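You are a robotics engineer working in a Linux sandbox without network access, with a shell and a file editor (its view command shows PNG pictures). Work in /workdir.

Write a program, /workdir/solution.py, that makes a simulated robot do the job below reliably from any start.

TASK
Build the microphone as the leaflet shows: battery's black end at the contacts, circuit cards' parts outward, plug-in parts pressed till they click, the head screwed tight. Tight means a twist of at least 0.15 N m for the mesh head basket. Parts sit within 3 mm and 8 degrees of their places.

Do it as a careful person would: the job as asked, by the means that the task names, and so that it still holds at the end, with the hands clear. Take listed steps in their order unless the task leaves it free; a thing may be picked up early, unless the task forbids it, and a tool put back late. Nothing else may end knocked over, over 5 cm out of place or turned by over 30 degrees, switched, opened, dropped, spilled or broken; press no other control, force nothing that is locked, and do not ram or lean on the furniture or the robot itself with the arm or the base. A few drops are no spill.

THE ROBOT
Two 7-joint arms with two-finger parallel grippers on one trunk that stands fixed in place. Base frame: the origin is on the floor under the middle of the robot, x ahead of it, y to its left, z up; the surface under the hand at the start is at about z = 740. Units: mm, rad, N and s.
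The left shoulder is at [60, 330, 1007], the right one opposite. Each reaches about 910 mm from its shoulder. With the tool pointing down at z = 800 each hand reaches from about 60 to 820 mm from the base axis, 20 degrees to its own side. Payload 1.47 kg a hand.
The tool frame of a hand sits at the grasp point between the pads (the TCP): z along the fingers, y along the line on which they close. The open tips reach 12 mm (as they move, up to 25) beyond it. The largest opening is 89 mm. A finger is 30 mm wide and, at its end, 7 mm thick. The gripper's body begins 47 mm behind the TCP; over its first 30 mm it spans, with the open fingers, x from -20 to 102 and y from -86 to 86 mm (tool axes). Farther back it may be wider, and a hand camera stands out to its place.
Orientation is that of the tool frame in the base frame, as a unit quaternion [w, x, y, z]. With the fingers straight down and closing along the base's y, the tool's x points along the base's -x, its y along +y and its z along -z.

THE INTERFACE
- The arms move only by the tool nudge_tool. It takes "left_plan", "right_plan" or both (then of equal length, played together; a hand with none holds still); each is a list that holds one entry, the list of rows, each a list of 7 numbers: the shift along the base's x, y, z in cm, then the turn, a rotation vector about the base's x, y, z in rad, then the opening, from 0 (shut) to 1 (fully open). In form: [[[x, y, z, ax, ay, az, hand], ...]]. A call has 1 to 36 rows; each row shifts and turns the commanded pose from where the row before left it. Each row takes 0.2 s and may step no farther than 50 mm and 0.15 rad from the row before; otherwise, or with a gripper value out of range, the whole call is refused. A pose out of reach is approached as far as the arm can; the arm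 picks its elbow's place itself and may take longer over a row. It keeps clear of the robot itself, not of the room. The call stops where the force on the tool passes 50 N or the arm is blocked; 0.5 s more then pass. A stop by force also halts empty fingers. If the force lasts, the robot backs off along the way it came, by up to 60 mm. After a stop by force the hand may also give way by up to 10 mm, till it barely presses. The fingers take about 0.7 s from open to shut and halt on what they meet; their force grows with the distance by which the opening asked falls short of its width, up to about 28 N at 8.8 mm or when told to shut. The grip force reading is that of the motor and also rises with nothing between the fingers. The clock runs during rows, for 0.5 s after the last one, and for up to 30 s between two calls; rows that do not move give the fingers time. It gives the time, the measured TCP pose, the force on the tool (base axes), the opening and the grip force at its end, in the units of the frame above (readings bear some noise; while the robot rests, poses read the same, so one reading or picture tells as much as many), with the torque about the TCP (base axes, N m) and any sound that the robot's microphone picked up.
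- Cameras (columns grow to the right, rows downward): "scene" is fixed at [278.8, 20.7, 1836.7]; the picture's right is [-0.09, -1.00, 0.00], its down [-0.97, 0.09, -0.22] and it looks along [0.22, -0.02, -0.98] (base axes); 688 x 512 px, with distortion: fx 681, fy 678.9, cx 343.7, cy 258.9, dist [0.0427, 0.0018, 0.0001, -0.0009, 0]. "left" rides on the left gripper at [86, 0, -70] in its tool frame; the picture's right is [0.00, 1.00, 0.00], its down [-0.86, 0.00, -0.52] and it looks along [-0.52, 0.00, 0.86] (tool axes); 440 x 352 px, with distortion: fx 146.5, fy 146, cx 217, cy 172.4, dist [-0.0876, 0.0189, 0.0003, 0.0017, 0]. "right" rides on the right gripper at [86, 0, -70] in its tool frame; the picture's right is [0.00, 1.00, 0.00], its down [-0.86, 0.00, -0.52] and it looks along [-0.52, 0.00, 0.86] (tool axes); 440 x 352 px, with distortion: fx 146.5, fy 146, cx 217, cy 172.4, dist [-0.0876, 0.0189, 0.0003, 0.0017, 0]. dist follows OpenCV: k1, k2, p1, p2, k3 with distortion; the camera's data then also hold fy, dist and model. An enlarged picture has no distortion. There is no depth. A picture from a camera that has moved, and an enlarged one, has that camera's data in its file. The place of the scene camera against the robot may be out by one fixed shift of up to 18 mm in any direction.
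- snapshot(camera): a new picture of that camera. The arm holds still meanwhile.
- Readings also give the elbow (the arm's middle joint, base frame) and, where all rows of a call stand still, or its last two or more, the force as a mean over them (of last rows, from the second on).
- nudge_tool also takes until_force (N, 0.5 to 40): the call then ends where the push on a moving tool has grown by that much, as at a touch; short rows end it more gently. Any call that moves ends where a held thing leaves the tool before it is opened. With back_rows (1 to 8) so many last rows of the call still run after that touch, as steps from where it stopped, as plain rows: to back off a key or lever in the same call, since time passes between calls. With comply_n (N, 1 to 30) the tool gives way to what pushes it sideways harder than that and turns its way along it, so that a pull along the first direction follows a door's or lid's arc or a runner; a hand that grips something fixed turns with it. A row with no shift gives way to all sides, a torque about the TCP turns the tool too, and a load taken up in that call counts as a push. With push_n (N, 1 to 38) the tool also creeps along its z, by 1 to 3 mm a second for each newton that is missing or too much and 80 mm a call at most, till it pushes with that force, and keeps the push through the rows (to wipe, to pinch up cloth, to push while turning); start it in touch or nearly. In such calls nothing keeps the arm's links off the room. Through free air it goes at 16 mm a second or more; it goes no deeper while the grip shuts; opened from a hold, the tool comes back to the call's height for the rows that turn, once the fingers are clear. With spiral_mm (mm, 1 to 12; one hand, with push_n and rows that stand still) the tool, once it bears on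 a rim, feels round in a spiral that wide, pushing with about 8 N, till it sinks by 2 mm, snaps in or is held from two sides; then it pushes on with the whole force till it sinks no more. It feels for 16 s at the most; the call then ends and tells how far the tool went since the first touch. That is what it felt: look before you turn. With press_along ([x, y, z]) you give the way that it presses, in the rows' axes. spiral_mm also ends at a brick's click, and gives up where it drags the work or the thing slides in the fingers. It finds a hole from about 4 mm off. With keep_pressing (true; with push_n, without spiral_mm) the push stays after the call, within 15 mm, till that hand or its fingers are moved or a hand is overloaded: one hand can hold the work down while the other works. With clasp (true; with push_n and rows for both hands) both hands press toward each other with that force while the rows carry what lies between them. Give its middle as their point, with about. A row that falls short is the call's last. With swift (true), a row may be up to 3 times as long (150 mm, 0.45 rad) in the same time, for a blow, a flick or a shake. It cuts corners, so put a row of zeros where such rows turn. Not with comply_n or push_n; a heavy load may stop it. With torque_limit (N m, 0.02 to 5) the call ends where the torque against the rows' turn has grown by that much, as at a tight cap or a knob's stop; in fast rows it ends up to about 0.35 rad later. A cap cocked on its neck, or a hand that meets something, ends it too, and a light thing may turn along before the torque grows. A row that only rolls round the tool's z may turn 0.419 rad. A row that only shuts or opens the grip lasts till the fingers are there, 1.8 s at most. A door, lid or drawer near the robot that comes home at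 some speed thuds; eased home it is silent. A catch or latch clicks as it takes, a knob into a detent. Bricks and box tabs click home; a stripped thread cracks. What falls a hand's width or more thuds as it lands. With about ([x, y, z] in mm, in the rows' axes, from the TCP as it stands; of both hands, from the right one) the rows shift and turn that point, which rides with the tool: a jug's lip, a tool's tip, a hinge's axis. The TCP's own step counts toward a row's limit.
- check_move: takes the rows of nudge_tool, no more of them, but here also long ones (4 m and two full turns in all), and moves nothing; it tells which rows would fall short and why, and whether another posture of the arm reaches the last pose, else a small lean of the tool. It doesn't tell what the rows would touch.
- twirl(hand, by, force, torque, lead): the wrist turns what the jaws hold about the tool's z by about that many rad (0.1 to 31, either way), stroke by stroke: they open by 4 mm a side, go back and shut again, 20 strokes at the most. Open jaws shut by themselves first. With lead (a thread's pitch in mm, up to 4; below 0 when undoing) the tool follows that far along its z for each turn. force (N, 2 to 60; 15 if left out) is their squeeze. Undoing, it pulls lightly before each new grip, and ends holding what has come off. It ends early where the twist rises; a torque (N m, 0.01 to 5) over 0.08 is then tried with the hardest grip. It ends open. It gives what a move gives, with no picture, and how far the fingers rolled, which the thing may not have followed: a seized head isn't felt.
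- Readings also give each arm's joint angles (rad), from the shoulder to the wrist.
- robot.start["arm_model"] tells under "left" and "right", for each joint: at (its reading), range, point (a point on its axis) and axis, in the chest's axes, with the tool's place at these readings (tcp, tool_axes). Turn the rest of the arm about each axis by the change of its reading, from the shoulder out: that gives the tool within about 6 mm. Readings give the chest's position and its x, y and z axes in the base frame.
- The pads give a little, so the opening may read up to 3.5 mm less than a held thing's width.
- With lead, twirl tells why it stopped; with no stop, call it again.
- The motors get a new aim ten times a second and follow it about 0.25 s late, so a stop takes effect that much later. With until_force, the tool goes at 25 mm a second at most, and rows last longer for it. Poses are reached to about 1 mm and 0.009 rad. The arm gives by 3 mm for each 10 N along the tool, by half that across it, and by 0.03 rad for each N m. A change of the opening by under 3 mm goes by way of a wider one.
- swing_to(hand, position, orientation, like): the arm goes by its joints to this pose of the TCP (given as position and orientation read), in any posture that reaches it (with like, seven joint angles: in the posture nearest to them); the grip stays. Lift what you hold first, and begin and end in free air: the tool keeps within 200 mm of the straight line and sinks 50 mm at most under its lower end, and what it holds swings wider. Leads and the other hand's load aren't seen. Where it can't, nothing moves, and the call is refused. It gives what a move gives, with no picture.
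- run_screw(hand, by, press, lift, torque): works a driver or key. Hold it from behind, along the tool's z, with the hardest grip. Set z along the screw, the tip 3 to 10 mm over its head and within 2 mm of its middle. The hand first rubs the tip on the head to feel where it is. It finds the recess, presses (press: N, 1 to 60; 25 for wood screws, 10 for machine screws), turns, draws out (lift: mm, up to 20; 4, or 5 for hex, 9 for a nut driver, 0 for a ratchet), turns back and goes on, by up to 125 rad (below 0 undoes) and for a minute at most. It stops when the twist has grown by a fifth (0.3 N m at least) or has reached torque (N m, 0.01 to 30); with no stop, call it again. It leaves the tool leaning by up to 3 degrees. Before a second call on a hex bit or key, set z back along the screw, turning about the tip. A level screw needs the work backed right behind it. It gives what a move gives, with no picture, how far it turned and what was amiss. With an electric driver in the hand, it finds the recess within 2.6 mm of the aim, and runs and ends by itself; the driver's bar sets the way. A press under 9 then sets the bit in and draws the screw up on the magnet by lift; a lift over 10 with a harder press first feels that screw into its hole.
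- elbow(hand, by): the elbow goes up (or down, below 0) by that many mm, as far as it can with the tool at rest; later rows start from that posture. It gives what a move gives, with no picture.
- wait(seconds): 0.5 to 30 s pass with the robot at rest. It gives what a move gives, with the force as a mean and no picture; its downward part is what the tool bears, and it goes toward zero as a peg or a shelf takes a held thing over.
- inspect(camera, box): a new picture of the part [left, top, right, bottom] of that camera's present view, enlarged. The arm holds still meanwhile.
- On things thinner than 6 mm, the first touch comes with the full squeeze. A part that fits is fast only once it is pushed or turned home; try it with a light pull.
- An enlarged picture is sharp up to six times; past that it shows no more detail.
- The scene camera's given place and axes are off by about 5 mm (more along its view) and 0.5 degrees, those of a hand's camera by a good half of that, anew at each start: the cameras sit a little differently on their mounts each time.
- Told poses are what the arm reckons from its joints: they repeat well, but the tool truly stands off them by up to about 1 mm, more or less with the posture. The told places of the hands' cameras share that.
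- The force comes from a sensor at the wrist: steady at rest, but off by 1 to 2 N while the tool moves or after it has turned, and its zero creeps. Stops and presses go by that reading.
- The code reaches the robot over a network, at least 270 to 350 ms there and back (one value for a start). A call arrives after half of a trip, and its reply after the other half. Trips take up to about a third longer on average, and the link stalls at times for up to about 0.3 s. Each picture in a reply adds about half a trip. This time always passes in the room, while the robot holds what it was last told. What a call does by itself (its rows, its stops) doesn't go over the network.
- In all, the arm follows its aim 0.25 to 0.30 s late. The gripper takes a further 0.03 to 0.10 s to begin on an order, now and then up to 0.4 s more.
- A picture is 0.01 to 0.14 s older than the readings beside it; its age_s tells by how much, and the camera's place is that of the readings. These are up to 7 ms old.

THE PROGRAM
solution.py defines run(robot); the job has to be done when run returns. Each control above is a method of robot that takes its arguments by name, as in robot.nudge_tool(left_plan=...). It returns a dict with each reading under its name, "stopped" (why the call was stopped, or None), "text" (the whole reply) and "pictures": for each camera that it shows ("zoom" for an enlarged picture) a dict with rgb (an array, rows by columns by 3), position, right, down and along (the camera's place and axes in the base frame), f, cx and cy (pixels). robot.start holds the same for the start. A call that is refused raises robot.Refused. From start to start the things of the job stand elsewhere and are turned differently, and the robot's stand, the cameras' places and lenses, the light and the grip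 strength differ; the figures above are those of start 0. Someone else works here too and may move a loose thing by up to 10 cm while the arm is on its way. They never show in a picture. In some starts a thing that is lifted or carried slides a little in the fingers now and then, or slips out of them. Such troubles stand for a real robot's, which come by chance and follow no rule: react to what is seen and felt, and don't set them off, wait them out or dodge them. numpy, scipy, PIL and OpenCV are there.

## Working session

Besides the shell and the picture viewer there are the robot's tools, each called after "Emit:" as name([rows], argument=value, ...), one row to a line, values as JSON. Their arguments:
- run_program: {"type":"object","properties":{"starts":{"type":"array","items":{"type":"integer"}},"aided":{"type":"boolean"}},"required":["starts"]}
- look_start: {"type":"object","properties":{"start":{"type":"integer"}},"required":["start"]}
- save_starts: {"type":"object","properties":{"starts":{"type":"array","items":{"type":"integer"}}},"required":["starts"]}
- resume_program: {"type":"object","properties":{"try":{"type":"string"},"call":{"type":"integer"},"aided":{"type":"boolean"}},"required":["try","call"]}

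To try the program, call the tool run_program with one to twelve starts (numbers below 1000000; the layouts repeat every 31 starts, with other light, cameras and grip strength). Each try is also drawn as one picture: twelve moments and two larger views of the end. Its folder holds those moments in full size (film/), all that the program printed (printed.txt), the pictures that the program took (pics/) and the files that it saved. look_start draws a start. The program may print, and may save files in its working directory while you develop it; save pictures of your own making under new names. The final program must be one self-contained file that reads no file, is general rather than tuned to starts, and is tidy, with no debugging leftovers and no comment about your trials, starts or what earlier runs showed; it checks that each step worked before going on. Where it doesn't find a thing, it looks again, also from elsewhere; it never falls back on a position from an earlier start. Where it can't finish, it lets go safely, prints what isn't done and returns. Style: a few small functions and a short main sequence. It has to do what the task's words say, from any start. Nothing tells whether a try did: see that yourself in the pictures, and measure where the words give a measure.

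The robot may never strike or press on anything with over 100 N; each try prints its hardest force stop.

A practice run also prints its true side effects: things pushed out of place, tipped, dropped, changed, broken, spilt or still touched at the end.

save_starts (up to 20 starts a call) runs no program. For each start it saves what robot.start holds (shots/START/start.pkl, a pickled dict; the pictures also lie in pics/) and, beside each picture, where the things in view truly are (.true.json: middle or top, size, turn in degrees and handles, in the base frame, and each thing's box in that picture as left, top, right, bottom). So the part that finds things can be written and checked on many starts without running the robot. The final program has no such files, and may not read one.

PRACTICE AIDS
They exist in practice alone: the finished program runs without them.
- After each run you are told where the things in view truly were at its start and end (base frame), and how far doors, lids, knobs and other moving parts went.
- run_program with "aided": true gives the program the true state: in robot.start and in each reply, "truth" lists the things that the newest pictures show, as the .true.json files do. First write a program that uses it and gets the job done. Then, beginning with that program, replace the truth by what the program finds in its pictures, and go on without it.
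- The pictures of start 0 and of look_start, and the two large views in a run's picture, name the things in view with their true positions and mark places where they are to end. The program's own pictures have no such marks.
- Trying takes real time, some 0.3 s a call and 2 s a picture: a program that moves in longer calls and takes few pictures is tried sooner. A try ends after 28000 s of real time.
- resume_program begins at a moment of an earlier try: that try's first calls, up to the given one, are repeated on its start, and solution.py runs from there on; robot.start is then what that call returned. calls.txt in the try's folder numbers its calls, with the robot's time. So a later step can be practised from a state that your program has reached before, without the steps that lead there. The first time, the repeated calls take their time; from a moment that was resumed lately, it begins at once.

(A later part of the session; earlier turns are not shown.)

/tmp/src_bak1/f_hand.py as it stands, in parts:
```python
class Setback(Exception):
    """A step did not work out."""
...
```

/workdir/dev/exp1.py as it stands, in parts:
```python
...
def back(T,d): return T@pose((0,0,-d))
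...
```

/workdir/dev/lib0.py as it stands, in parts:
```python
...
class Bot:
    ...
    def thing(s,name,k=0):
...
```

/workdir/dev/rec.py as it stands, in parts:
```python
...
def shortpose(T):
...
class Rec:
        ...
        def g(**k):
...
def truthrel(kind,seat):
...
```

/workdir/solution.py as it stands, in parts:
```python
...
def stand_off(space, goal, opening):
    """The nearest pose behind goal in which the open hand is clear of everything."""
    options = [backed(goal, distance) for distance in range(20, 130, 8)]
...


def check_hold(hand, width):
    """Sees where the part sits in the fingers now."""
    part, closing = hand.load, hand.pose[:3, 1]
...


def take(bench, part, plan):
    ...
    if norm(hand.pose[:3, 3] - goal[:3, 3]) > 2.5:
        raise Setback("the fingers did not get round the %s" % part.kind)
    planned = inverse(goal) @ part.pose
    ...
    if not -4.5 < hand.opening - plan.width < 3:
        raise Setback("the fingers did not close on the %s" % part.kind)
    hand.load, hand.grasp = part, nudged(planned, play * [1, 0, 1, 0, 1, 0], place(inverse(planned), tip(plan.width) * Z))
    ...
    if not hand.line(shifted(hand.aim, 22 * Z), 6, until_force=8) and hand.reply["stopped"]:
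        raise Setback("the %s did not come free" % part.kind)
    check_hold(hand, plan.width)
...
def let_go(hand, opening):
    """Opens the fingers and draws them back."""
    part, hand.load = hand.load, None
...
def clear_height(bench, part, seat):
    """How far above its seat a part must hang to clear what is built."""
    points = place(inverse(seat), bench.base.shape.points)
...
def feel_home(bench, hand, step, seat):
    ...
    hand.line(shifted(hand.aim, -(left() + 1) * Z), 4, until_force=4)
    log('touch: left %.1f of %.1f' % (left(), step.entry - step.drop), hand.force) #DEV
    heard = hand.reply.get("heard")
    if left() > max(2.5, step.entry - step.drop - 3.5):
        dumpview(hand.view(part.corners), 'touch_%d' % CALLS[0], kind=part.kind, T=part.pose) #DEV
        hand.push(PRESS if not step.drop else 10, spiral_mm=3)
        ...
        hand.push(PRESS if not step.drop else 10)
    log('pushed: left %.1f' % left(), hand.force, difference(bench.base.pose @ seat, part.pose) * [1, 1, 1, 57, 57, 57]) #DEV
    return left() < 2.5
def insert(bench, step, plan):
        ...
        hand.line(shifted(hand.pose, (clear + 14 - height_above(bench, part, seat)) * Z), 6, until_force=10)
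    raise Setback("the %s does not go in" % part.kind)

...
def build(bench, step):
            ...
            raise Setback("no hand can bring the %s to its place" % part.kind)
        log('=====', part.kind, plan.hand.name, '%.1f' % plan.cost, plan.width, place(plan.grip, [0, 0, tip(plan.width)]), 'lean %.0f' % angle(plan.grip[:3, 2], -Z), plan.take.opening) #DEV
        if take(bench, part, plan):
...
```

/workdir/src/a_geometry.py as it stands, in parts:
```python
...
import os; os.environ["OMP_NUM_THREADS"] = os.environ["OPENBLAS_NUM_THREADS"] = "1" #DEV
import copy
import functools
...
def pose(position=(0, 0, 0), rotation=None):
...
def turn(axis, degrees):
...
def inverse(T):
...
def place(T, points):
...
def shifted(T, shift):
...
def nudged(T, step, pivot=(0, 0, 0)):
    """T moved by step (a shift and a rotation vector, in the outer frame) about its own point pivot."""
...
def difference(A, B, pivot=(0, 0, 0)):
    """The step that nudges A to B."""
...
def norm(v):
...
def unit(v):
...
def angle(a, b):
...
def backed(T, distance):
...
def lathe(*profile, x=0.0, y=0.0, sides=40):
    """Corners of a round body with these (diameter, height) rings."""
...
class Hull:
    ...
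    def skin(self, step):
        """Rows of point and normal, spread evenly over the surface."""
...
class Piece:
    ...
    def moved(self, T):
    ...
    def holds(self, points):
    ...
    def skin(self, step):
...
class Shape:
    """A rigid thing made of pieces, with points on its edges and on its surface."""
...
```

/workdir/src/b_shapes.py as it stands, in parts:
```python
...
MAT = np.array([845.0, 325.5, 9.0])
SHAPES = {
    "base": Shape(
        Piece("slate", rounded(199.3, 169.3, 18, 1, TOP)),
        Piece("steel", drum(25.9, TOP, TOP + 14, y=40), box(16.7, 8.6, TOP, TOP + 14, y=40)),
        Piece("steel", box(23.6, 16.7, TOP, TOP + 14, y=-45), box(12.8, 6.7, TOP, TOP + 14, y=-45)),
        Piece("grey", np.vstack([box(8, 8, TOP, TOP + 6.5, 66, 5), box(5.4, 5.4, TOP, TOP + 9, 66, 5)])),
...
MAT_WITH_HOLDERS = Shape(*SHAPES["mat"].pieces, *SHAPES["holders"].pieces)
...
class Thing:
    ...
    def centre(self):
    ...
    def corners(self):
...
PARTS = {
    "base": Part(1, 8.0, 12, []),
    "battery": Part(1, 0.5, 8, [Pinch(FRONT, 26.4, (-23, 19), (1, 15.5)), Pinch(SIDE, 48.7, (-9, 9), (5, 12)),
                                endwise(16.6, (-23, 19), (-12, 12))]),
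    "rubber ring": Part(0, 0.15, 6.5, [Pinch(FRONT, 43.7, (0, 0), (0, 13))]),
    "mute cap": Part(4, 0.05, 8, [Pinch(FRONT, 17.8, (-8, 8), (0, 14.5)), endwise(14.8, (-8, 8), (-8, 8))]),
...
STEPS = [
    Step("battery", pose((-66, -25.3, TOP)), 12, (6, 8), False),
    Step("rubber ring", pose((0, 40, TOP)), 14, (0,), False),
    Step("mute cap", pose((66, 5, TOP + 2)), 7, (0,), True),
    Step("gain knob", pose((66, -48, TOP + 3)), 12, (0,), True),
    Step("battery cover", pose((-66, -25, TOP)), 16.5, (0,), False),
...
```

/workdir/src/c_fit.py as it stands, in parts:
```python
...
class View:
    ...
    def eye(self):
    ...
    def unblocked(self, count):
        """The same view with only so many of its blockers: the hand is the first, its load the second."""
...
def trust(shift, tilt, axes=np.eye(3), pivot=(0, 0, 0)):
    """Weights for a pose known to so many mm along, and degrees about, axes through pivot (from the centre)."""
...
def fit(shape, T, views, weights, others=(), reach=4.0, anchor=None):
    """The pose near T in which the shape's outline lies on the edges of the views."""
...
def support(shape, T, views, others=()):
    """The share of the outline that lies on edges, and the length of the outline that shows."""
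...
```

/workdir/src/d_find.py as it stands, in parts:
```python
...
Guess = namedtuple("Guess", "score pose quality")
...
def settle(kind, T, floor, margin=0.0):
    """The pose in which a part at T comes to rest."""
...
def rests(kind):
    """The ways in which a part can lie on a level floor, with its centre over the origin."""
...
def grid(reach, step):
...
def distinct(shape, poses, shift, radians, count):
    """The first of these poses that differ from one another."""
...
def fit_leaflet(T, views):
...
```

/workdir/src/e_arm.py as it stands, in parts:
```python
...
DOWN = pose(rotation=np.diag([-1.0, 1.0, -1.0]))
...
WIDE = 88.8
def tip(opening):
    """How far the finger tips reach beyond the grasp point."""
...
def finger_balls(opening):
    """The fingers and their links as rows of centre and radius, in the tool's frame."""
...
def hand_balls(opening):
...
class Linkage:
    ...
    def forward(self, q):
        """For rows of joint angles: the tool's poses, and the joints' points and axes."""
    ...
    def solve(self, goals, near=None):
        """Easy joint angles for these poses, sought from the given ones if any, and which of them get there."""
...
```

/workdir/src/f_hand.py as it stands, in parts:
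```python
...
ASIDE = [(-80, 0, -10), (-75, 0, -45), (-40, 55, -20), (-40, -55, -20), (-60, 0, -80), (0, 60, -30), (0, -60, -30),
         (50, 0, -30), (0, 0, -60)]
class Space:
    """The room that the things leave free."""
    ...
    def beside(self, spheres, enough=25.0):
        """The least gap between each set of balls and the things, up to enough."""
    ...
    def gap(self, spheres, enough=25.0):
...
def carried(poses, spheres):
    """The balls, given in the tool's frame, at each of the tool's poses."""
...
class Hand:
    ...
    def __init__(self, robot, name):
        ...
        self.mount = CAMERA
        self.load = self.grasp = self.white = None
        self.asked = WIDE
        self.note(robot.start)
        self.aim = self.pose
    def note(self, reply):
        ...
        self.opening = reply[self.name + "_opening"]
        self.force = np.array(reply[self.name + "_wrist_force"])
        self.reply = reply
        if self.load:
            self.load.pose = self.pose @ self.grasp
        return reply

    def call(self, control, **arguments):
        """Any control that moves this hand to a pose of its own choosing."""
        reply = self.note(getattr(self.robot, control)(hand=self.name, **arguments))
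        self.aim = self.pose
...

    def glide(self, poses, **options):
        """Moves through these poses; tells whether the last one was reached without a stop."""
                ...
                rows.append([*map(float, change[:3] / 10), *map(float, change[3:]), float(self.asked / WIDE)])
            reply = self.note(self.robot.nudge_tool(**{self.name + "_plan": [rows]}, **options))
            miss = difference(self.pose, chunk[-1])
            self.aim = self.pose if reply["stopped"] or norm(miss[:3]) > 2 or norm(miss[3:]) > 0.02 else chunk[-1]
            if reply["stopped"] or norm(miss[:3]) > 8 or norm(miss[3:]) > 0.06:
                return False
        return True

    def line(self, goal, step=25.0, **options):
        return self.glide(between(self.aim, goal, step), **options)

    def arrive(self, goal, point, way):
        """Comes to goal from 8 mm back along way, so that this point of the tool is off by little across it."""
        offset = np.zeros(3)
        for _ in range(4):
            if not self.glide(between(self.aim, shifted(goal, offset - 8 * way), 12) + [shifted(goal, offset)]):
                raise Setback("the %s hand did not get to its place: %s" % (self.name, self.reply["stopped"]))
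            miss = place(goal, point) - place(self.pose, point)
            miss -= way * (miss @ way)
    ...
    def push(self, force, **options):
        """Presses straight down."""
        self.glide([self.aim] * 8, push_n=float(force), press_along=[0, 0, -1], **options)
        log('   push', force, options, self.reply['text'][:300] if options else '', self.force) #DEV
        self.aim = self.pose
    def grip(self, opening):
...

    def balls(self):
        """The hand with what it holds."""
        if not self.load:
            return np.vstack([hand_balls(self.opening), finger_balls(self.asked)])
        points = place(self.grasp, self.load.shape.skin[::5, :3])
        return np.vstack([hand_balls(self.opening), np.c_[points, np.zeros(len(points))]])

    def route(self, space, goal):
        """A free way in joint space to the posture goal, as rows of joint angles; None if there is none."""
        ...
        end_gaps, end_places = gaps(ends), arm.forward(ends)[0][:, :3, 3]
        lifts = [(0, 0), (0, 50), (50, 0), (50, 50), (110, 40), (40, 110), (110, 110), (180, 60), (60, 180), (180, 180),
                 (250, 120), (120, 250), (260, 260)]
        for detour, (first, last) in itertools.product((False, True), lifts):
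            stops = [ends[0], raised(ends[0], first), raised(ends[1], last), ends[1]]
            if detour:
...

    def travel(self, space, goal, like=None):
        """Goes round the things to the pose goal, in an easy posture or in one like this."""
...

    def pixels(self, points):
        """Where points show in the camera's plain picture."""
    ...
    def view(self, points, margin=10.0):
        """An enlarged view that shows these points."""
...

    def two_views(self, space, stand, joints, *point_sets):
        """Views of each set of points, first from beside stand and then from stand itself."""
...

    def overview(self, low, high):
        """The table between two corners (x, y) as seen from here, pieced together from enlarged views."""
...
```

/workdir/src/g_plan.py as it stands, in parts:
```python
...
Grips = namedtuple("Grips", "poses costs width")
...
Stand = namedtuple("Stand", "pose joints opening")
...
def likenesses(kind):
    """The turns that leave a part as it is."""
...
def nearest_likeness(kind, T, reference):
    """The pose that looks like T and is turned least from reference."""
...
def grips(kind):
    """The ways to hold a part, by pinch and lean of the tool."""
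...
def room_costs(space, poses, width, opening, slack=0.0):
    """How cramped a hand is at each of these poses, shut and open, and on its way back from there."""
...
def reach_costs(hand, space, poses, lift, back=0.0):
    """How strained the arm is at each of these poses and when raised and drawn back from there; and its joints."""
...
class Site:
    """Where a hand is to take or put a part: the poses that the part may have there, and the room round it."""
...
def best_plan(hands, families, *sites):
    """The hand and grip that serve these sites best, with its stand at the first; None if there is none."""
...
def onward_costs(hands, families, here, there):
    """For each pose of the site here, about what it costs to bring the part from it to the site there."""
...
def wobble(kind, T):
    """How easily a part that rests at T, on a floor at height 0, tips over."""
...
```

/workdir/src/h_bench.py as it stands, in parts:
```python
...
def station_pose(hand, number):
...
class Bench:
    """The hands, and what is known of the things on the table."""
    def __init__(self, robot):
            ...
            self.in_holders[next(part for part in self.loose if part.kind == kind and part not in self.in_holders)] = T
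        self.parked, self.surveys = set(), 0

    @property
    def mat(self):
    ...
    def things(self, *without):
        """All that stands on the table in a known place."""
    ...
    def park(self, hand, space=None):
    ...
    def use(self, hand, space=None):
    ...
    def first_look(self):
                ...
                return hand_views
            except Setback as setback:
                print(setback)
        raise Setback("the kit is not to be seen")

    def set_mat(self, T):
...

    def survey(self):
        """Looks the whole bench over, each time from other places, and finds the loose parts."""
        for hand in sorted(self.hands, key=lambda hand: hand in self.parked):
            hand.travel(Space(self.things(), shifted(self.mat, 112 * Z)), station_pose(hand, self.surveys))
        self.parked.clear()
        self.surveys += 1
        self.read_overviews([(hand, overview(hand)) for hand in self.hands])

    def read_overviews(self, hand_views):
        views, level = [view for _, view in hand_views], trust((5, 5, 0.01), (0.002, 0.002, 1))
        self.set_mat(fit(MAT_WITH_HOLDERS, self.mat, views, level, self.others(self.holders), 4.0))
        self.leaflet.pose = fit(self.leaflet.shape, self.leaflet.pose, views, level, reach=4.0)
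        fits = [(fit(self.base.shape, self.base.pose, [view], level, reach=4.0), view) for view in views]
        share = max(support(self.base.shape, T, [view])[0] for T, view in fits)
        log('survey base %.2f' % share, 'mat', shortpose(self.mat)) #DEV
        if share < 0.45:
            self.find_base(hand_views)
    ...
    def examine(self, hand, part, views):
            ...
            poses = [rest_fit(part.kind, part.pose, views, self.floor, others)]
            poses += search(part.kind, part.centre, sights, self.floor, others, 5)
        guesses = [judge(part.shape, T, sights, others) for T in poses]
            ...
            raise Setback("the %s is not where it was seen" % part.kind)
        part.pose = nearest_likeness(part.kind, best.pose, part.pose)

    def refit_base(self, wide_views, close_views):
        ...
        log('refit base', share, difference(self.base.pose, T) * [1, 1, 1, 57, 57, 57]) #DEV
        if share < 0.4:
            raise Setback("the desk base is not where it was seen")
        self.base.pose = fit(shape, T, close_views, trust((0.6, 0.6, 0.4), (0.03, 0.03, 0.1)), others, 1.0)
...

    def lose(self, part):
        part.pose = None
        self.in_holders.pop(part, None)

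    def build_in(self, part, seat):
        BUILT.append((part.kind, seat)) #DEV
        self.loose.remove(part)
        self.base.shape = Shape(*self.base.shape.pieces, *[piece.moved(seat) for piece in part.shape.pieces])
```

```bash
cd /workdir && python3 - <<'EOF'
def sub(path, old, new, count=1):
    s=open(path).read()
    assert old in s, (path, old[:60])
    open(path,'w').write(s.replace(old,new,count))
def cut(path, a, b, new):
    s=open(path).read(); i=s.index(a); j=s.index(b,i) if b else len(s)
    open(path,'w').write(s[:i]+new+s[j:])

p='src/f_hand.py'
sub(p,'''        self.load = self.grasp = self.white = None
        self.asked = WIDE
''','''        self.load = self.grasp = self.width = self.white = None
        self.asked, self.heard, self.failed_at, self.misses = WIDE, "", [], 0
''')
cut(p,'        self.force = np.array(reply','    def glide(','''        self.force = np.array(reply[self.name + "_wrist_force"])
        self.torque = np.array(reply[self.name + "_wrist_torque"])
        self.stopped = reply.get("stopped") or ""
        self.heard += str(reply.get("heard") or "")
        if self.load:
            self.load.pose = self.pose @ self.grasp
        self.reply = reply #DEV

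''')
cut(p,'            reply = self.note(self.robot.nudge_tool','    def line(','''            self.note(self.robot.nudge_tool(**{self.name + "_plan": [rows]}, **options))
            miss = difference(self.pose, chunk[-1])
            self.aim = self.pose if self.stopped or norm(miss[:3]) > 2 or norm(miss[3:]) > 0.02 else chunk[-1]
            if self.load and ("left the tool" in self.stopped or self.opening < self.width - 6):
                part, self.load = self.load, None
                part.pose = None
                raise Setback("the %s slipped out of the fingers" % part.kind)
            if self.stopped or norm(miss[:3]) > 8 or norm(miss[3:]) > 0.06:
                log('   short', miss, self.joints) if not self.stopped else 0 #DEV
                return False
        return True

''')
sub(p,'''(self.name, self.reply["stopped"]))
            miss = place''','''(self.name, self.stopped))
            miss = place''')
sub(p,'''self.reply['text'][:300] if options else '', self.force) #DEV''','''self.force) #DEV''')
cut(p,'    def balls(self):','    def route(','''    def balls(self):
        """The hand with what it holds."""
        points = place(self.grasp, self.load.shape.skin[::5, :3]) if self.load else np.zeros((0, 3))
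        return np.vstack([hand_balls(self.opening), np.c_[points, np.zeros(len(points))]])

''')
cut(p,'        lifts = [(0, 0), (0, 50)','            stops = [ends[0]','''        low = space.above(carried(arm.forward(ends)[0], spheres))
        wanted = np.maximum(min(0.6 * norm(end_places[0] - end_places[1]) - 40, 70 if self.load else 110) - low, 0)
        lifts = sorted(itertools.product((0, 50, 110, 180, 260), repeat=2), key=lambda pair: np.abs(pair - wanted).sum())
        for detour, (first, last) in itertools.product((False, True), lifts):
''')
cut(p,'    def travel(','    def pixels(','''    def rows_along(self, way, goal):
        """Poses at an even pace along a way in joint space, from the present aim to goal."""
        poses = self.arm.forward(way)[0]
        start, end = difference(poses[0], self.aim), difference(poses[-1], goal)
        poses = [nudged(T, start + share * (end - start)) for T, share in zip(poses, np.linspace(0, 1, len(way)))]
        speed = 0.75 if self.load else 1.0
        cost = [max(norm(change[:3]) / 42, norm(change[3:]) / 0.13, np.abs(b - a).max() / 0.16) / speed
                for change, a, b in zip(map(difference, poses, poses[1:]), way, way[1:])]
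        spent = np.r_[0, np.cumsum(cost)]
        marks = np.interp(np.linspace(0, spent[-1], int(spent[-1]) + 2)[1:], spent, np.arange(len(way)))
        return [nudged(poses[k], (mark - k) * difference(poses[k], poses[k + 1]))
                for mark, k in zip(marks, np.minimum(marks.astype(int), len(way) - 2))]

    def travel(self, space, goal, like=None):
        """Goes round the things to the pose goal, in an easy posture or in one like this."""
        (joints,), (reached,) = self.arm.solve([goal], like)
        for _ in range(3):
            way = self.route(space, joints) if reached else None
            if way is None:
                raise Setback("no free way for the %s hand" % self.name)
            done = self.glide(self.rows_along(way, goal))
            log('   went', done, self.joints, 'wrist off' if np.abs(self.joints - joints)[4:].max() > 0.8 else '') #DEV
            if done:
                return
            if self.stopped:
                break
        raise Setback("the %s hand did not get through: %s" % (self.name, self.stopped or "out of reach"))

    def swing(self, goal):
        """Goes by the joints to the pose goal, through free air."""
        x, y, z, w = Rotation.from_matrix(goal[:3, :3]).as_quat()
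        self.note(self.robot.swing_to(hand=self.name, position=goal[:3, 3].tolist(), orientation=[w, x, y, z],
                                      like=self.arm.solve([goal])[0][0].tolist()))
        self.aim = self.pose

''')
cut(p,'    def two_views(','    def overview(','''    def two_views(self, space, stand, *point_sets):
        """Views of each set of points, first from beside a stand and then from the stand itself."""
        options = np.array([stand.pose @ pose(shift) for shift in ASIDE] + [stand.pose])
        postures, ok = self.arm.solve(options, stand.joints)
        spheres = np.vstack([self.balls(), finger_balls(stand.opening)])
        free = np.flatnonzero(ok[:-1] & (space.gap(carried(options[:-1], spheres)) > 14))
        views = []
        for k in (*free[:1], -1):
            self.travel(space, options[k], postures[k])
            if not self.load and self.asked != stand.opening:
                self.grip(stand.opening)
            views.append([self.view(points) for points in point_sets])
        return list(zip(*views))

''')

p='src/h_bench.py'
sub(p,'''        self.parked, self.surveys = set(), 0
''','''        self.parked, self.surveys, self.stale = set(), 0, True
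        self.setbacks = (Setback, robot.Refused)
''')
sub(p,'''            except Setback as setback:
                print(setback)
''','''            except self.setbacks as setback:
                print(setback)
''')
cut(p,'    def survey(self):','        fits = [(fit(self.base.shape','''    def survey(self):
        """Looks the whole bench over, each time from other places, and finds the loose parts."""
        self.surveys += 1
        for hand in sorted(self.hands, key=lambda hand: hand in self.parked):
            self.parked.discard(hand)
            hand.travel(Space(self.things(), shifted(self.mat, 112 * Z)), station_pose(hand, self.surveys - 1))
            if not hand.load and hand.asked != WIDE:
                hand.grip(WIDE)
        self.read_overviews([(hand, overview(hand)) for hand in self.hands])
        self.stale = False

    def read_overviews(self, hand_views):
        views, level = [view for _, view in hand_views], trust((5, 5, 0.01), (0.002, 0.002, 1))
        self.set_mat(fit(MAT_WITH_HOLDERS, self.mat, views, level, self.others(self.holders), 4.0))
        self.leaflet.pose = fit_leaflet(self.leaflet.pose, views)
''')
sub(p,'''self.floor, others, 5)''','''self.floor, others, 5 if part.shape.radius > 20 else 8)''')
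sub(p,'''        part.pose = nearest_likeness(part.kind, best.pose, part.pose)
''','''        part.pose, part.examined = nearest_likeness(part.kind, best.pose, part.pose), True
''')
sub(p,'''        if share < 0.4:
            raise Setback("the desk base is not where it was seen")''','''        if share < 0.35:
            self.stale = True
            raise Setback("the desk base is not where it was seen")''')
cut(p,'    def lose(self, part):','    def build_in','''    def lose(self, part):
        part.not_at.append(part.centre)
        part.pose = None
        self.in_holders.pop(part, None)

    def free_spots(self, part):
        """Places on the mat with room for a part, the handiest first."""
        points = np.array([(x, y, 0) for x, y in grid(MAT[0] / 2, 15)])
        points = place(self.mat, points[np.all(np.abs(points[:, :2]) < MAT[:2] / 2 - part.shape.radius - 5, axis=1)])
        room = self.space(part).tree.query(points + 10 * Z)[0] - part.shape.radius
        far = np.max([norm(points - hand.arm.shoulder * [1, 1, 0] - points * Z) for hand in self.hands], axis=0)
        costs = 4 * np.clip(1 - room / 70, 0, None) ** 2 + ((far - 560) / 130) ** 2
        return distinct(part.shape, [pose(points[k]) for k in np.argsort(costs) if room[k] > -part.shape.radius / 2], 90, 1, 4)

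''')
sub(p,'''        self.base.shape = Shape(*self.base.shape.pieces, *[piece.moved(seat) for piece in part.shape.pieces])
''','''        self.base.shape = Shape(*self.base.shape.pieces, *[piece.moved(seat) for piece in part.shape.pieces])
        for hand in self.hands:
            hand.failed_at.clear()
''')
EOF
cat > src/i_job.py <<'EOF'


# ---------------------------------------------------------------- where a part comes from and where it goes

def clear_height(bench, step):
    """How far above its seat a part must hang to clear what is built."""
    points = place(inverse(step.seat), bench.base.shape.points)
    return points[norm(points[:, :2]) < norm(SHAPES[step.kind].corners[:, :2]).max() + 3, 2].max()


def source_site(bench, part):
    return Site(bench.space(part), part.pose @ likenesses(part.kind), 25, 35, (20, 12, 6))


def seat_site(bench, part, step):
    likes = likenesses(part.kind)[:None if any(hand.load for hand in bench.hands) else 24]
    poses = [bench.base.pose @ shifted(step.seat, drop * Z) @ likes for drop in step.drops]
    return Site(bench.space(part), np.vstack(poses), clear_height(bench, step) - step.drops[0] + 15, 0, (8,),
                np.repeat(2.5 * np.arange(len(poses)), len(likes)))


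def relay_sites(bench, part, step):
    """Sites on the mat where a part may be laid down, to be taken again with a better grip."""
    likes, lying = likenesses(part.kind), np.array(rests(part.kind)[::3] + rests(part.kind)[-1:])
    costs = np.array([0.3 * wobble(part.kind, T) - 0.5 * T[2, 2] for T in lying])
    lying, costs = lying[costs < 6], costs[costs < 6]
    for spot in bench.free_spots(part):
        site = Site(bench.space(part), (spot @ lying[:, None] @ likes).reshape(-1, 4, 4), 35, 0, (10,))
        onward = onward_costs(bench.hands, grips(part.kind), site, seat_site(bench, part, step)).reshape(len(lying), -1)
        site.costs = np.repeat(costs + np.minimum(onward.min(axis=1), 20 - 4 * lying[:, 2, 2]), len(likes))
        log('relay spot', spot[:3, 3], 'onward', np.isfinite(onward.min(axis=1)).sum(), 'of', len(lying), onward.min()) #DEV
        yield site


def first_plan(hands, families, sites, *before):
    """The best plan for the first of these sites that has a good one, else the best of all."""
    plans = []
    for site in sites:
        plans += filter(None, [best_plan(hands, families, *before, site)])
        if plans and plans[-1].cost < 18:
            break
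    return min(plans, key=lambda plan: plan.cost, default=None)


def choose(bench, step):
    """The part to take for this step and the plan for it; a twin is left for the step that it suits better."""
    parts = [part for part in bench.loose if part.kind == step.kind]
    steps = [other for other in STEPS if other.kind == step.kind][-len(parts):]
    plans = [[best_plan(bench.hands, grips(step.kind), source_site(bench, part), seat_site(bench, part, other))
              for other in steps] for part in parts]
    first, *_ = min(itertools.permutations(range(len(parts))), key=lambda order: sum(
        plans[k][turn_].cost if plans[k][turn_] else 30 for turn_, k in enumerate(order)))
    part, plan = parts[first], plans[first][0]
    if plan is None or plan.cost > 14:
        relay = first_plan(bench.hands, grips(part.kind), relay_sites(bench, part, step), source_site(bench, part))
        plan = min(filter(None, [plan, relay]), key=lambda plan: plan.cost, default=None)
    return part, plan


# ---------------------------------------------------------------- taking

@contextlib.contextmanager
def remembering(hand, stand):
    """Makes later plans avoid a stand at which something went wrong."""
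    try:
        yield
    except Setback:
        hand.failed_at.append(stand.pose)
        raise


def stand_off(space, goal, opening):
    """The nearest pose behind goal in which the open hand is clear of everything."""
    options = [backed(goal, distance) for distance in range(20, 130, 8)]
    return options[np.argmax(space.beside(carried(options, hand_balls(opening))) > 8)]


def look_at(bench, thing, centre):
    """Brings a hand to where it sees a point from near; gives the hand and two views of the thing there."""
    space, leans = bench.space(), itertools.product(range(0, 360, 30), (-40, -15, 0, 25, 50))
    tools = np.array([backed(pose(centre) @ turn(Z, yaw) @ turn(Y, lean) @ DOWN, 45 + thing.shape.radius) for yaw, lean in leans])
    options = [(hand, *reach_costs(hand, space, tools, 20)) for hand in bench.hands]
    room = room_costs(space, tools, 60, 60)
    hand, costs, joints = min(options, key=lambda option: (option[1] + room).min())
    k = np.argmin(costs + room)
    if not np.isfinite(costs[k] + room[k]):
        raise Setback("no hand gets near the %s" % thing.kind)
    stand = Stand(tools[k], joints[k], 60)
    hand.failed_at.append(stand.pose)
    return hand, bench.use(hand).two_views(space, stand, centre + thing.shape.radius * np.vstack([np.eye(3), -np.eye(3)]))[0]


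def check_hold(hand):
    """Sees where the part sits in the fingers now."""
    part, closing, held = hand.load, hand.pose[:3, 1], place(hand.pose, (tip(hand.width) - 6) * Z)
    foot = part.corners[part.shape.corners[:, 2] < 20]
    views = [hand.view(points).unblocked(1) for points in (part.corners, foot)[:1 + (part.shape.radius > 35)]]
    level = unit(np.cross(closing, Z + 0.01 * X))
    axes = np.c_[level, closing, np.cross(level, closing)]

    def fitted(T, shift, tilt, reach):
        T = fit(part.shape, T, views, trust(shift, tilt, axes, held - place(T, part.shape.centre)), reach=reach)
        return Guess(support(part.shape, T, views)[0], T, 0)

    steady, slid = fitted(part.pose, (0.4, 0.3, 0.5), (0.6, 1.5, 0.6), 2.0), [part.pose]
    if steady.score < 0.5:
        views = [hand.view(part.corners, 25).unblocked(1)]
        slid = [nudged(part.pose, np.r_[-fall * Z, swing * closing], place(inverse(part.pose), held))
                for fall in (0, 7) for swing in np.radians(range(-60, 61, 15))]
    slid = max((fitted(T, (1, 0.3, 4), (0.6, 10, 0.6), 8.0) for T in slid), key=lambda guess: guess.score)
    log('hold %.2f %.2f' % (steady.score, slid.score), hand.opening, *[difference(hand.grasp, inverse(hand.pose) @ g.pose, part.shape.centre) * [1, 1, 1, 57, 57, 57] for g in (steady, slid)]) #DEV
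    dumpview(views[0], 'hold_%d' % CALLS[0], kind=part.kind, T=steady.pose, T1=slid.pose, T0=part.pose) #DEV
    best = slid if slid.score > steady.score + 0.08 else steady
    if best.score < 0.3:
        hand.misses = np.inf
        raise Setback("the %s is not held as it should be" % part.kind)
    part.pose, hand.grasp = best.pose, inverse(hand.pose) @ best.pose


def close_on(hand, part, goal, width):
    """Moves the open fingers in to goal and shuts them on the part."""
    hand.line(goal, 6, until_force=6)
    log('at part', difference(goal, hand.pose)[:3], hand.force) #DEV
    if norm(hand.pose[:3, 3] - goal[:3, 3]) > 3:
        raise Setback("the fingers did not get round the %s" % part.kind)
    hand.grip(0)
    if not -4.5 < hand.opening - width < 3:
        raise Setback("the fingers did not close on the %s" % part.kind)


def lift_out(hand, space):
    """Raises the held part till it is clear of its surroundings."""
    heights = np.arange(22, 100, 8)
    points = place(hand.load.pose, hand.load.shape.points[::3])
    gaps = space.beside(carried([pose(height * Z) for height in heights], np.c_[points, np.zeros(len(points))]))
    if not hand.line(shifted(hand.aim, heights[np.argmax(gaps > 3)] * Z), 6, until_force=8) and hand.stopped:
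        part, hand.load = hand.load, None
        raise Setback("the %s did not come free" % part.kind)


def take(bench, part, plan):
    """Looks at the part and picks it up, unless it lies otherwise than the plan had it."""
    hand, (goal, _, opening) = bench.use(plan.hand), plan.stand
    part.pose = seen = goal @ inverse(plan.grip)
    stand = plan.stand._replace(pose=stand_off(bench.space(), goal, opening))
    bench.examine(hand, part, *hand.two_views(bench.space(), stand, part.corners))
    change, goal = difference(seen, part.pose, part.shape.centre), part.pose @ plan.grip
    room = room_costs(bench.space(part), goal[None], plan.width, opening, 0.7)[0]
    if norm(change[:3]) > 8 or norm(change[3:]) > 0.2 or not np.isfinite(room):
        return
    stand, end = stand_off(bench.space(), goal, opening), place(plan.grip, tip(plan.width) * Z)
    hand.arrive(stand, tip(plan.width) * Z, goal[:3, 2])
    try:
        close_on(hand, part, shifted(hand.aim, goal[:3, 3] - stand[:3, 3]), plan.width)
        play = difference(inverse(plan.grip), inverse(hand.pose) @ part.pose, end)
        hand.load, hand.grasp, hand.width = part, nudged(inverse(plan.grip), play * [1, 0, 1, 0, 1, 0], end), plan.width
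        hand.misses = 0
        bench.in_holders.pop(part, None)
        lift_out(hand, bench.space())
    except Setback:
        hand.grip(opening)
        hand.line(stand, 12)
        raise
    check_hold(hand)


def fetch(bench, step):
    """Picks up the step's part, or looks for it."""
    if any(part.pose is None for part in bench.loose if part.kind == step.kind):
        return bench.survey()
    part, plan = choose(bench, step)
    if plan:
        log('=====', part.kind, plan.hand.name, '%.1f' % plan.cost, plan.width, place(plan.grip, [0, 0, tip(plan.width)]), 'lean %.0f' % angle(plan.grip[:3, 2], -Z), 'slope %.0f' % angle(plan.stand.pose[:3, 2], -Z), plan.stand.opening) #DEV
        with remembering(plan.hand, plan.stand):
            take(bench, part, plan)
    elif not part.examined:
        hand, views = look_at(bench, part, part.centre)
        bench.examine(hand, part, views)
    else:
        bench.lose(part)
        raise Setback("there is no room to take the %s" % part.kind)


# ---------------------------------------------------------------- putting

def let_go(hand, opening):
    """Opens the fingers and draws them back."""
    part, hand.load = hand.load, None
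    hand.grip(opening)
    depth = tip(opening) - place(inverse(hand.pose), part.corners)[:, 2].min()
    hand.line(backed(hand.aim, np.clip(depth, 0, 50) + 20), 12)


def set_down(bench, hand, stand):
    """Lays the held part on the mat."""
    part = hand.load
    hand.travel(bench.space(), shifted(stand.pose, 25 * Z), stand.joints)
    check_hold(hand)
    way = part.corners[:, 2].min() - bench.mat[2, 3]
    hand.line(shifted(hand.aim, -(way + 1.5) * Z), 4, until_force=4)
    log('set down', part.kind, part.corners[:, 2].min() - bench.mat[2, 3], shortpose(part.pose)) #DEV
    if part.corners[:, 2].min() > bench.mat[2, 3] + 6:
        bench.stale = True
        raise Setback("something is in the way of the %s" % part.kind)
    let_go(hand, stand.opening)
    part.pose, part.examined = settle(part.kind, part.pose, bench.floor), False


def put_away(bench, hand):
    """Lowers the held part to the mat by feel, however it sits in the fingers."""
    part, space, spot = hand.load, bench.space(), bench.free_spots(hand.load)[0]
    height = 2 * part.shape.radius + 30
    tools = np.array([spot @ pose(height * Z) @ turn(Z, yaw) @ turn(Y, lean) @ DOWN
                      for yaw in range(0, 360, 30) for lean in (0, 30)])
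    costs, joints = reach_costs(hand, space, tools, -height + 25)
    k = np.argmin(costs + room_costs(space, pose((30 - height) * Z) @ tools, hand.width, hand.width + 10))
    hand.travel(space, tools[k], joints[k])
    hand.line(shifted(hand.aim, (2 - space.above(carried([hand.aim], hand_balls(hand.width)))[0]) * Z), 6, until_force=4)
    let_go(hand, hand.width + 10)
    part.pose = None


def height_above(bench, part, step):
    return (inverse(bench.base.pose @ step.seat) @ part.pose)[2, 3]


def feel_home(bench, hand, step, drop):
    """Lowers the held part to drop above its seat and presses it if need be; tells whether it got there."""
    part, hand.heard = hand.load, ""

    def left():
        return height_above(bench, part, step) - drop

    hand.line(shifted(hand.aim, -(left() + 1) * Z), 4, until_force=4)
    log('touch: left %.1f of %.1f' % (left(), step.entry - drop), hand.force) #DEV
    if "snap" not in hand.heard and left() > max(2.5, step.entry - drop - 3.5):
        dumpview(hand.view(part.corners), 'touch_%d' % CALLS[0], kind=part.kind, T=part.pose) #DEV
        if step.kind == "basket":
            return False
        hand.push(20 if step.clicks else 10, spiral_mm=3)
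    elif not step.clicks and (not drop or left() > 2.5):
        hand.push(8)
    for force in (14, 22, 30) if step.clicks else ():
        if "snap" not in hand.heard and left() < step.entry - 2:
            hand.push(force)
    log('pushed: left %.1f' % left(), hand.heard, hand.force, difference(bench.base.pose @ step.seat, part.pose) * [1, 1, 1, 57, 57, 57]) #DEV
    return "snap" in hand.heard if step.clicks else left() < 2.5


def insert(bench, hand, step, stand):
    """Carries the held part to its place and sets it in; tells whether it went home."""
    part, base, clear = hand.load, bench.base, clear_height(bench, step)
    off = inverse(base.pose @ step.seat) @ stand.pose @ hand.grasp
    like = nearest_likeness(part.kind, np.eye(4), off)
    hand.grasp, drop = hand.grasp @ inverse(like), round(off[2, 3] - like[2, 3])
    part.pose = hand.pose @ hand.grasp

    def above(height):
        return base.pose @ shifted(step.seat, height * Z) @ inverse(hand.grasp)

    mouth = place(base.pose @ step.seat, lathe((min(part.shape.size[0], 50) + 10, step.entry)))
    wide, close = hand.two_views(bench.space(), stand._replace(pose=above(clear + 14)),
                                 place(base.pose, SHAPES["base"].corners), mouth)
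    check_hold(hand)
    bench.refit_base(wide, close)
    if not np.isfinite(room_costs(bench.space(), above(drop)[None], hand.width, stand.opening, 1.5)[0]):
        raise Setback("the %s has shifted in the fingers" % part.kind)
    hand.line(above(clear + 11))
    hand.arrive(above(clear + 3), hand.grasp[:3, 3], -Z)
    if not feel_home(bench, hand, step, drop):
        hand.line(shifted(hand.aim, 3 * Z), 0.5, until_force=6)
        if not hand.stopped or height_above(bench, part, step) > drop + 4:
            hand.line(shifted(hand.aim, (clear + 14 - height_above(bench, part, step)) * Z), 6, until_force=12)
            return False
    let_go(hand, stand.opening)
    return True


def seen_at_seat(bench, hand, part, step, views):
    """The pose in which a part shows at or above its seat; None if it does not."""
    base, others = bench.base, bench.others(part)
    wide = [hand.view(place(base.pose, SHAPES["base"].corners))]
    base.pose = fit(base.shape, base.pose, wide + list(views), trust((2, 2, 0.3), (0.1, 0.1, 1)), bench.others(base, part), 2.0)
    others, seat = bench.others(part), base.pose @ step.seat
    fits = [fit(part.shape, shifted(seat, height * Z), views, trust((0.4, 0.4, 3), 2), others, 4.0)
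            for height in range(0, step.drops[-1] + 7, 6)]
    shares = [support(part.shape, T, views, others)[0] - 0.05 * (k > 0) for k, T in enumerate(fits)]
    T = fits[np.argmax(shares)]
    log('SEAT', part.kind, np.round(shares, 2), difference(seat, T, part.shape.centre) * [1, 1, 1, 57, 57, 57], truthrel(part.kind, step.seat)) #DEV
    dumpview(views[-1], 'seat_%d' % CALLS[0], kind=part.kind, T=T) #DEV
    return T if max(shares) > 0.36 else None


def check_seat(bench, hand, part, step, highest):
    """Makes sure that a part sits upright and no higher than this above its seat, from a second place if in doubt."""
    views = [hand.view(place(bench.base.pose @ step.seat, part.shape.corners))]
    for last in (False, True):
        part.pose = seen_at_seat(bench, hand, part, step, views)
        if part.pose is not None and height_above(bench, part, step) < highest and angle(part.pose[:3, 2], Z) < 6:
            return
        if not last:
            part.pose = bench.base.pose @ step.seat
            hand, views = look_at(bench, part, part.centre)
    raise Setback("the %s does not sit in its place" % part.kind)


def deliver(bench, hand, step):
    """Sets the held part in and gives it, or lays it down if this grip won't do."""
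    part, held = hand.load, [Grips(inverse(hand.grasp)[None], np.zeros(1), hand.width)]
    site = seat_site(bench, part, step)
    site.slack = 1.0
    plan = best_plan([bench.use(hand)], held, site) if hand.misses < 3 else None
    if plan:
        hand.misses += 1
        with remembering(hand, plan.stand):
            if not insert(bench, hand, step, plan.stand):
                raise Setback("the %s does not go in" % part.kind)
        check_seat(bench, hand, part, step, 9 if step.kind == "basket" else 3)
        return part
    plan = first_plan([hand], held, relay_sites(bench, part, step)) if hand.misses < 6 else None
    hand.misses += 1
    if plan:
        log('===== relay', part.kind, '%.1f' % plan.cost, 'slope %.0f' % angle(plan.stand.pose[:3, 2], -Z)) #DEV
        with remembering(hand, plan.stand):
            set_down(bench, hand, plan.stand)
    else:
        put_away(bench, hand)


# ---------------------------------------------------------------- screwing the head on

TWIST = 0.28  # N m with which the basket is screwed tight


def screw_grip(lean):
    """The tool's pose in the basket's frame."""
    return pose(42 * Z) @ turn(Y, lean) @ DOWN


def screw_plan(bench, basket):
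    """The hand, its lean and its stand at the start of the easiest stroke of 120 degrees round the basket."""
    space, options = bench.space(basket), []
    for hand, lean in itertools.product(bench.hands, (0, -12, 12, -25, 25, -40, 40)):
        tools = np.array([basket.pose @ turn(Z, -yaw) @ screw_grip(lean) for yaw in range(0, 360, 8)])
        costs, joints = reach_costs(hand, space, tools, 10, 50)
        costs += room_costs(space, tools, 51, 66) + 9 * (np.abs(joints - np.roll(joints, 1, axis=0)).max(axis=1) > 1)
        worst = np.max([np.roll(costs, -k) for k in range(16)], axis=0)
        options.append((worst.min(), hand, lean, Stand(tools[worst.argmin()], joints[worst.argmin()], 66)))
    cost, *plan = min(options, key=lambda option: option[0])
    log('screw plan', cost, plan[0].name, plan[1]) #DEV
    if not np.isfinite(cost):
        raise Setback("no hand reaches the basket")
    return plan


def tighten(hand, stroke, twist):
    """Turns bit by bit with the hardest grip; tells whether the twist got high enough."""
    hand.grip(0)
    for degrees in np.arange(1.3, 36, 1.3):
        hand.glide([stroke(degrees)])
        log('   tighten %.1f %.3f' % (degrees, twist()), hand.force) #DEV
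        if twist() > TWIST:
            return True
    return False


def screw_tight(bench, basket):
    """Screws the basket down stroke by stroke; gives True once it is tight."""
    hand, lean, stand = screw_plan(bench, basket)
    with remembering(bench.use(hand), stand):
        views, = hand.two_views(bench.space(), stand._replace(pose=backed(stand.pose, 65)), basket.corners)
        seen = fit(basket.shape, basket.pose, views, trust(2, 0.2), bench.others(basket), 4.0)
        log('basket seen', difference(basket.pose, seen), support(basket.shape, seen, views, bench.others(basket))) #DEV
        start, basket.pose = shifted(stand.pose, difference(basket.pose, seen, 42 * Z)[:3]), seen
        hand.arrive(start, np.zeros(3), start[:3, 2])
        start, axis, idle = hand.aim, basket.pose[:3, 2], hand.torque

        def stroke(degrees):
            return nudged(start, np.r_[-degrees / 120 * axis, -np.radians(degrees) * axis])

        def twist():
            return (hand.torque - idle) @ axis

        tight = firm = False
        for count in range(30):
            idle = hand.torque
            if firm:
                tight, firm = tighten(hand, stroke, twist), False
            else:
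                hand.grip(45)
                firm = not hand.glide([stroke(degrees) for degrees in range(8, 121, 8)], torque_limit=0.13) or twist() > 0.12
            log('stroke', count, 'twist %.3f' % twist(), hand.force, hand.opening, hand.stopped[:70]) #DEV
            gripped = hand.opening > 46
            hand.grip(stand.opening)
            if tight or not gripped or not hand.line(start):
                break
        hand.line(backed(hand.aim, 65), 12)
        if not tight:
            raise Setback("the basket is not tight yet")
    return hand


# ---------------------------------------------------------------- the job

def persist(bench, action, *arguments):
    """Repeats an action, whatever goes wrong in between, till it gives a result."""
    for _ in range(24):
        try:
            result = action(bench, *arguments)
            if result:
                return result
        except bench.setbacks as setback:
            print(setback)
            log('SETBACK', setback) #DEV
    raise Setback("giving up")


def prepare(bench):
    """Gets to know the bench and the cameras."""
    if bench.base.pose is None:
        bench.uncalibrated = sorted(bench.first_look(), key=lambda pair: norm(pair[0].arm.shoulder - bench.base.centre))
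    while bench.uncalibrated:
        bench.calibrate(*bench.uncalibrated[-1])
        bench.uncalibrated.pop()
    bench.survey()
    return bench.surveys > 1 or all(part.pose is not None for part in bench.loose)


def advance(bench, step):
    """Does the next thing toward a step of the leaflet; gives the part once it sits in its place."""
    loaded = [hand for hand in bench.hands if hand.load]
    if bench.stale:
        return bench.survey()
    return deliver(bench, loaded[0], step) if loaded else fetch(bench, step)


def build(bench, step):
    part = persist(bench, advance, step)
    if step.kind == "basket":
        check_seat(bench, persist(bench, screw_tight, part), part, step, 3)
    bench.build_in(part, step.seat)


def withdraw(bench):
    """Lays down what is still held and takes the hands out of the way."""
    for hand in bench.hands:
        if hand.load:
            put_away(bench, hand)
        bench.park(hand)
    return True


def run(robot):
    bench, steps = Bench(robot), list(STEPS)
    with contextlib.suppress(Setback):
        persist(bench, prepare)
        while steps:
            build(bench, steps[0])
            steps.pop(0)
    with contextlib.suppress(Setback):
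        if bench.base.pose is not None:
            persist(bench, withdraw)
    print("Not done: " + ", ".join(step.kind for step in steps) if steps else "The microphone is built.")
EOF
sed -i 's/^import copy$/import contextlib\nimport copy/' src/a_geometry.py
cat > tools/planall.py <<'EOF'
__name__='x'
exec(open('/workdir/tools/det.py').read())
def world(n):
    d=pickle.load(open(f'/workdir/worlds/{n}.pkl','rb')); b=Bench(FakeRobot(n))
    b.base.pose=d['base']; b.set_mat(d['mat']); b.leaflet.pose=d['leaflet']
    for p,T in zip(b.loose,d['loose']): p.pose=T
    return b
def dry(b,step,out):
    """plans only: moves the part as the plans say"""
    for leg in range(4):
        t0=time.time(); part,plan=choose(b,step); t1=time.time()-t0
        tilt=angle(part.pose[:3,2],Z)
        if not plan: out.append(f'**{step.kind} t{tilt:.0f} {part.centre.round()} NOPLAN**'); return part
        h=plan.hand; h.load,h.grasp,h.width=part,inverse(plan.grip),plan.width; held=[Grips(plan.grip[None],np.zeros(1),plan.width)]
        site=seat_site(b,part,step); site.slack=1; put=best_plan([h],held,site)
        txt=f'{step.kind[:7] if step.kind!="battery cover" else "cover"}:{h.name[0]}{plan.cost:.0f}'+(f'/t{tilt:.0f}' if tilt>25 else '')+(f'[{t1:.0f}s]' if t1>8 else '')
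        if put: out.append(txt+(f'(w{plan.width})' if plan.cost>5 else '')); h.load=None; return part
        put=first_plan([h],held,relay_sites(b,part,step)); h.load=None
        if not put: out.append('**'+txt+' NOWHERE**'); return part
        part.pose=put.stand.pose@h.grasp; out.append(f'<<{txt} w{plan.width} slopes {angle(plan.stand.pose[:3,2],-Z):.0f},{angle(put.stand.pose[:3,2],-Z):.0f} to {part.centre[:2].round()}>>')
    out.append('**LOOP**'); return part
log=lambda *a:0
if 'planall' in sys.argv[0]:
  for n in map(int,sys.argv[1:]):
    b=world(n); out=[]; t0=time.time()
    for step in STEPS:
        part=dry(b,step,out)
        if step.kind=='basket':
            part.pose=b.base.pose@shifted(step.seat,5*Z)
            try: h,lean,st=screw_plan(b,part); out.append(f'screw:{h.name[0]}{lean}')
            except Setback: out.append('**NOSCREW**')
        b.build_in(part,step.seat)
    print(n,' '.join(out),'%.0fs'%(time.time()-t0),flush=True)
EOF
export OMP_NUM_THREADS=1 OPENBLAS_NUM_THREADS=1
python3 - <<'EOF'
__name__='x'
exec(open('/workdir/tools/det.py').read())
for k in PARTS:
    if k!='base':
        t=time.time(); g=grips(k); t1=time.time()-t; r=rests(k)
        cl={}
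        for T in r: cl.setdefault(tuple(T[2,:3].round(1)),T)
        print(k,len(g),sum(len(f.costs) for f in g),'%.1fs'%t1,len(r),[(c,round(wobble(k,T),1)) for c,T in cl.items()])
EOF
```

```text
battery 144 7916 0.6s 180 [((0.0, 0.0, 1.0), 0.1), ((0.0, 1.0, 0.0), 2.0), ((1.0, 0.0, 0.0), 0.6), ((0.0, -1.0, 0.0), 7.6), ((-1.0, -0.0, 0.0), 0.6)]
rubber ring 24 1292 0.1s 19 [((0.0, 0.0, 1.0), 0.0), ((0.1, 1.0, 0.0), 3.8)]
mute cap 48 2868 0.3s 54 [((0.0, 0.0, 1.0), 0.2), ((0.0, 1.0, 0.0), 0.3), ((0.0, 0.0, -1.0), 0.1)]
gain knob 24 1282 0.2s 38 [((0.0, 0.0, 1.0), 0.1), ((0.1, 1.0, 0.0), 1.4), ((0.0, 0.0, -1.0), 0.1)]
battery cover 48 2436 0.3s 108 [((0.0, 0.0, 1.0), 0.1), ((0.0, 1.0, 0.0), 2.0), ((1.0, 0.0, 0.0), 0.8), ((0.0, 0.0, -1.0), 0.0)]
frame 219 10018 2.3s 252 [((0.0, 0.0, 1.0), 57.8), ((0.0, 1.0, -0.2), 0.3), ((0.5, 0.8, -0.1), 3.8), ((0.9, 0.5, -0.1), 3.8), ((1.0, -0.1, -0.1), 1.9), ((0.9, -0.5, -0.1), 3.8), ((0.5, -0.8, -0.1), 3.8), ((0.0, 0.0, -1.0), 810.1)]
card 94 3514 0.6s 216 [((0.0, 0.0, 1.0), 107.0), ((0.0, 1.0, 0.0), 0.2), ((1.0, 0.0, 0.0), 22.8), ((0.0, -1.0, 0.0), 0.0), ((-1.0, -0.0, 0.0), 22.8), ((0.0, 0.0, -1.0), 121.8)]
tube 24 915 0.1s 19 [((0.0, 0.0, 1.0), 0.5), ((0.1, 1.0, 0.0), 3.8)]
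deck 264 7360 2.6s 108 [((0.0, 0.0, 1.0), 0.0), ((-0.1, 1.0, -0.3), 3.4), ((1.0, 0.1, -0.3), 3.4), ((0.0, 0.0, -1.0), 0.1)]
saddle 72 4178 0.4s 108 [((0.0, 0.0, 1.0), 19.5), ((0.0, 1.0, 0.0), 0.1), ((1.0, 0.0, 0.0), 0.4), ((0.0, 0.0, -1.0), 0.5)]
capsule 118 5564 0.7s 72 [((0.0, 0.0, 1.0), 21.2), ((0.0, 1.0, 0.0), 0.0), ((-0.1, 0.0, -1.0), 2.9)]
brass ring 24 1270 0.1s 19 [((0.0, 0.0, 1.0), 0.0), ((0.1, 1.0, -0.0), 8.3)]
basket 24 1056 0.2s 38 [((0.0, 0.0, 1.0), 0.5), ((0.1, 1.0, -0.0), 3.8), ((0.0, 0.0, -1.0), 11.2)]
pop filter 182 4632 2.2s 108 [((0.0, 0.0, 1.0), 1144.0), ((0.0, 1.0, -0.0), 0.0), ((1.0, 0.0, 0.3), 6.0), ((-0.1, 0.0, -1.0), 58.5)]
```

```bash
cd /workdir && export OMP_NUM_THREADS=1 OPENBLAS_NUM_THREADS=1
(timeout 550 python3 tools/planall.py 0 2 3 4 5 6 7 9 > /tmp/p1.txt 2>&1 & timeout 550 python3 tools/planall.py 10 11 12 13 14 15 17 > /tmp/p2.txt 2>&1; wait); cat /tmp/p1.txt /tmp/p2.txt
```

```text
Traceback (most recent call last):
  File "/workdir/tools/planall.py", line 25, in <module>
    b=world(n); out=[]; t0=time.time()
  File "/workdir/tools/planall.py", line 4, in world
    d=pickle.load(open(f'/workdir/worlds/{n}.pkl','rb')); b=Bench(FakeRobot(n))
                                                            ~~~~~^^^^^^^^^^^^^^
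  File "<string>", line 1510, in __init__
AttributeError: 'FakeRobot' object has no attribute 'Refused'
Traceback (most recent call last):
  File "/workdir/tools/planall.py", line 25, in <module>
    b=world(n); out=[]; t0=time.time()
  File "/workdir/tools/planall.py", line 4, in world
    d=pickle.load(open(f'/workdir/worlds/{n}.pkl','rb')); b=Bench(FakeRobot(n))
                                                            ~~~~~^^^^^^^^^^^^^^
  File "<string>", line 1510, in __init__
AttributeError: 'FakeRobot' object has no attribute 'Refused'
```

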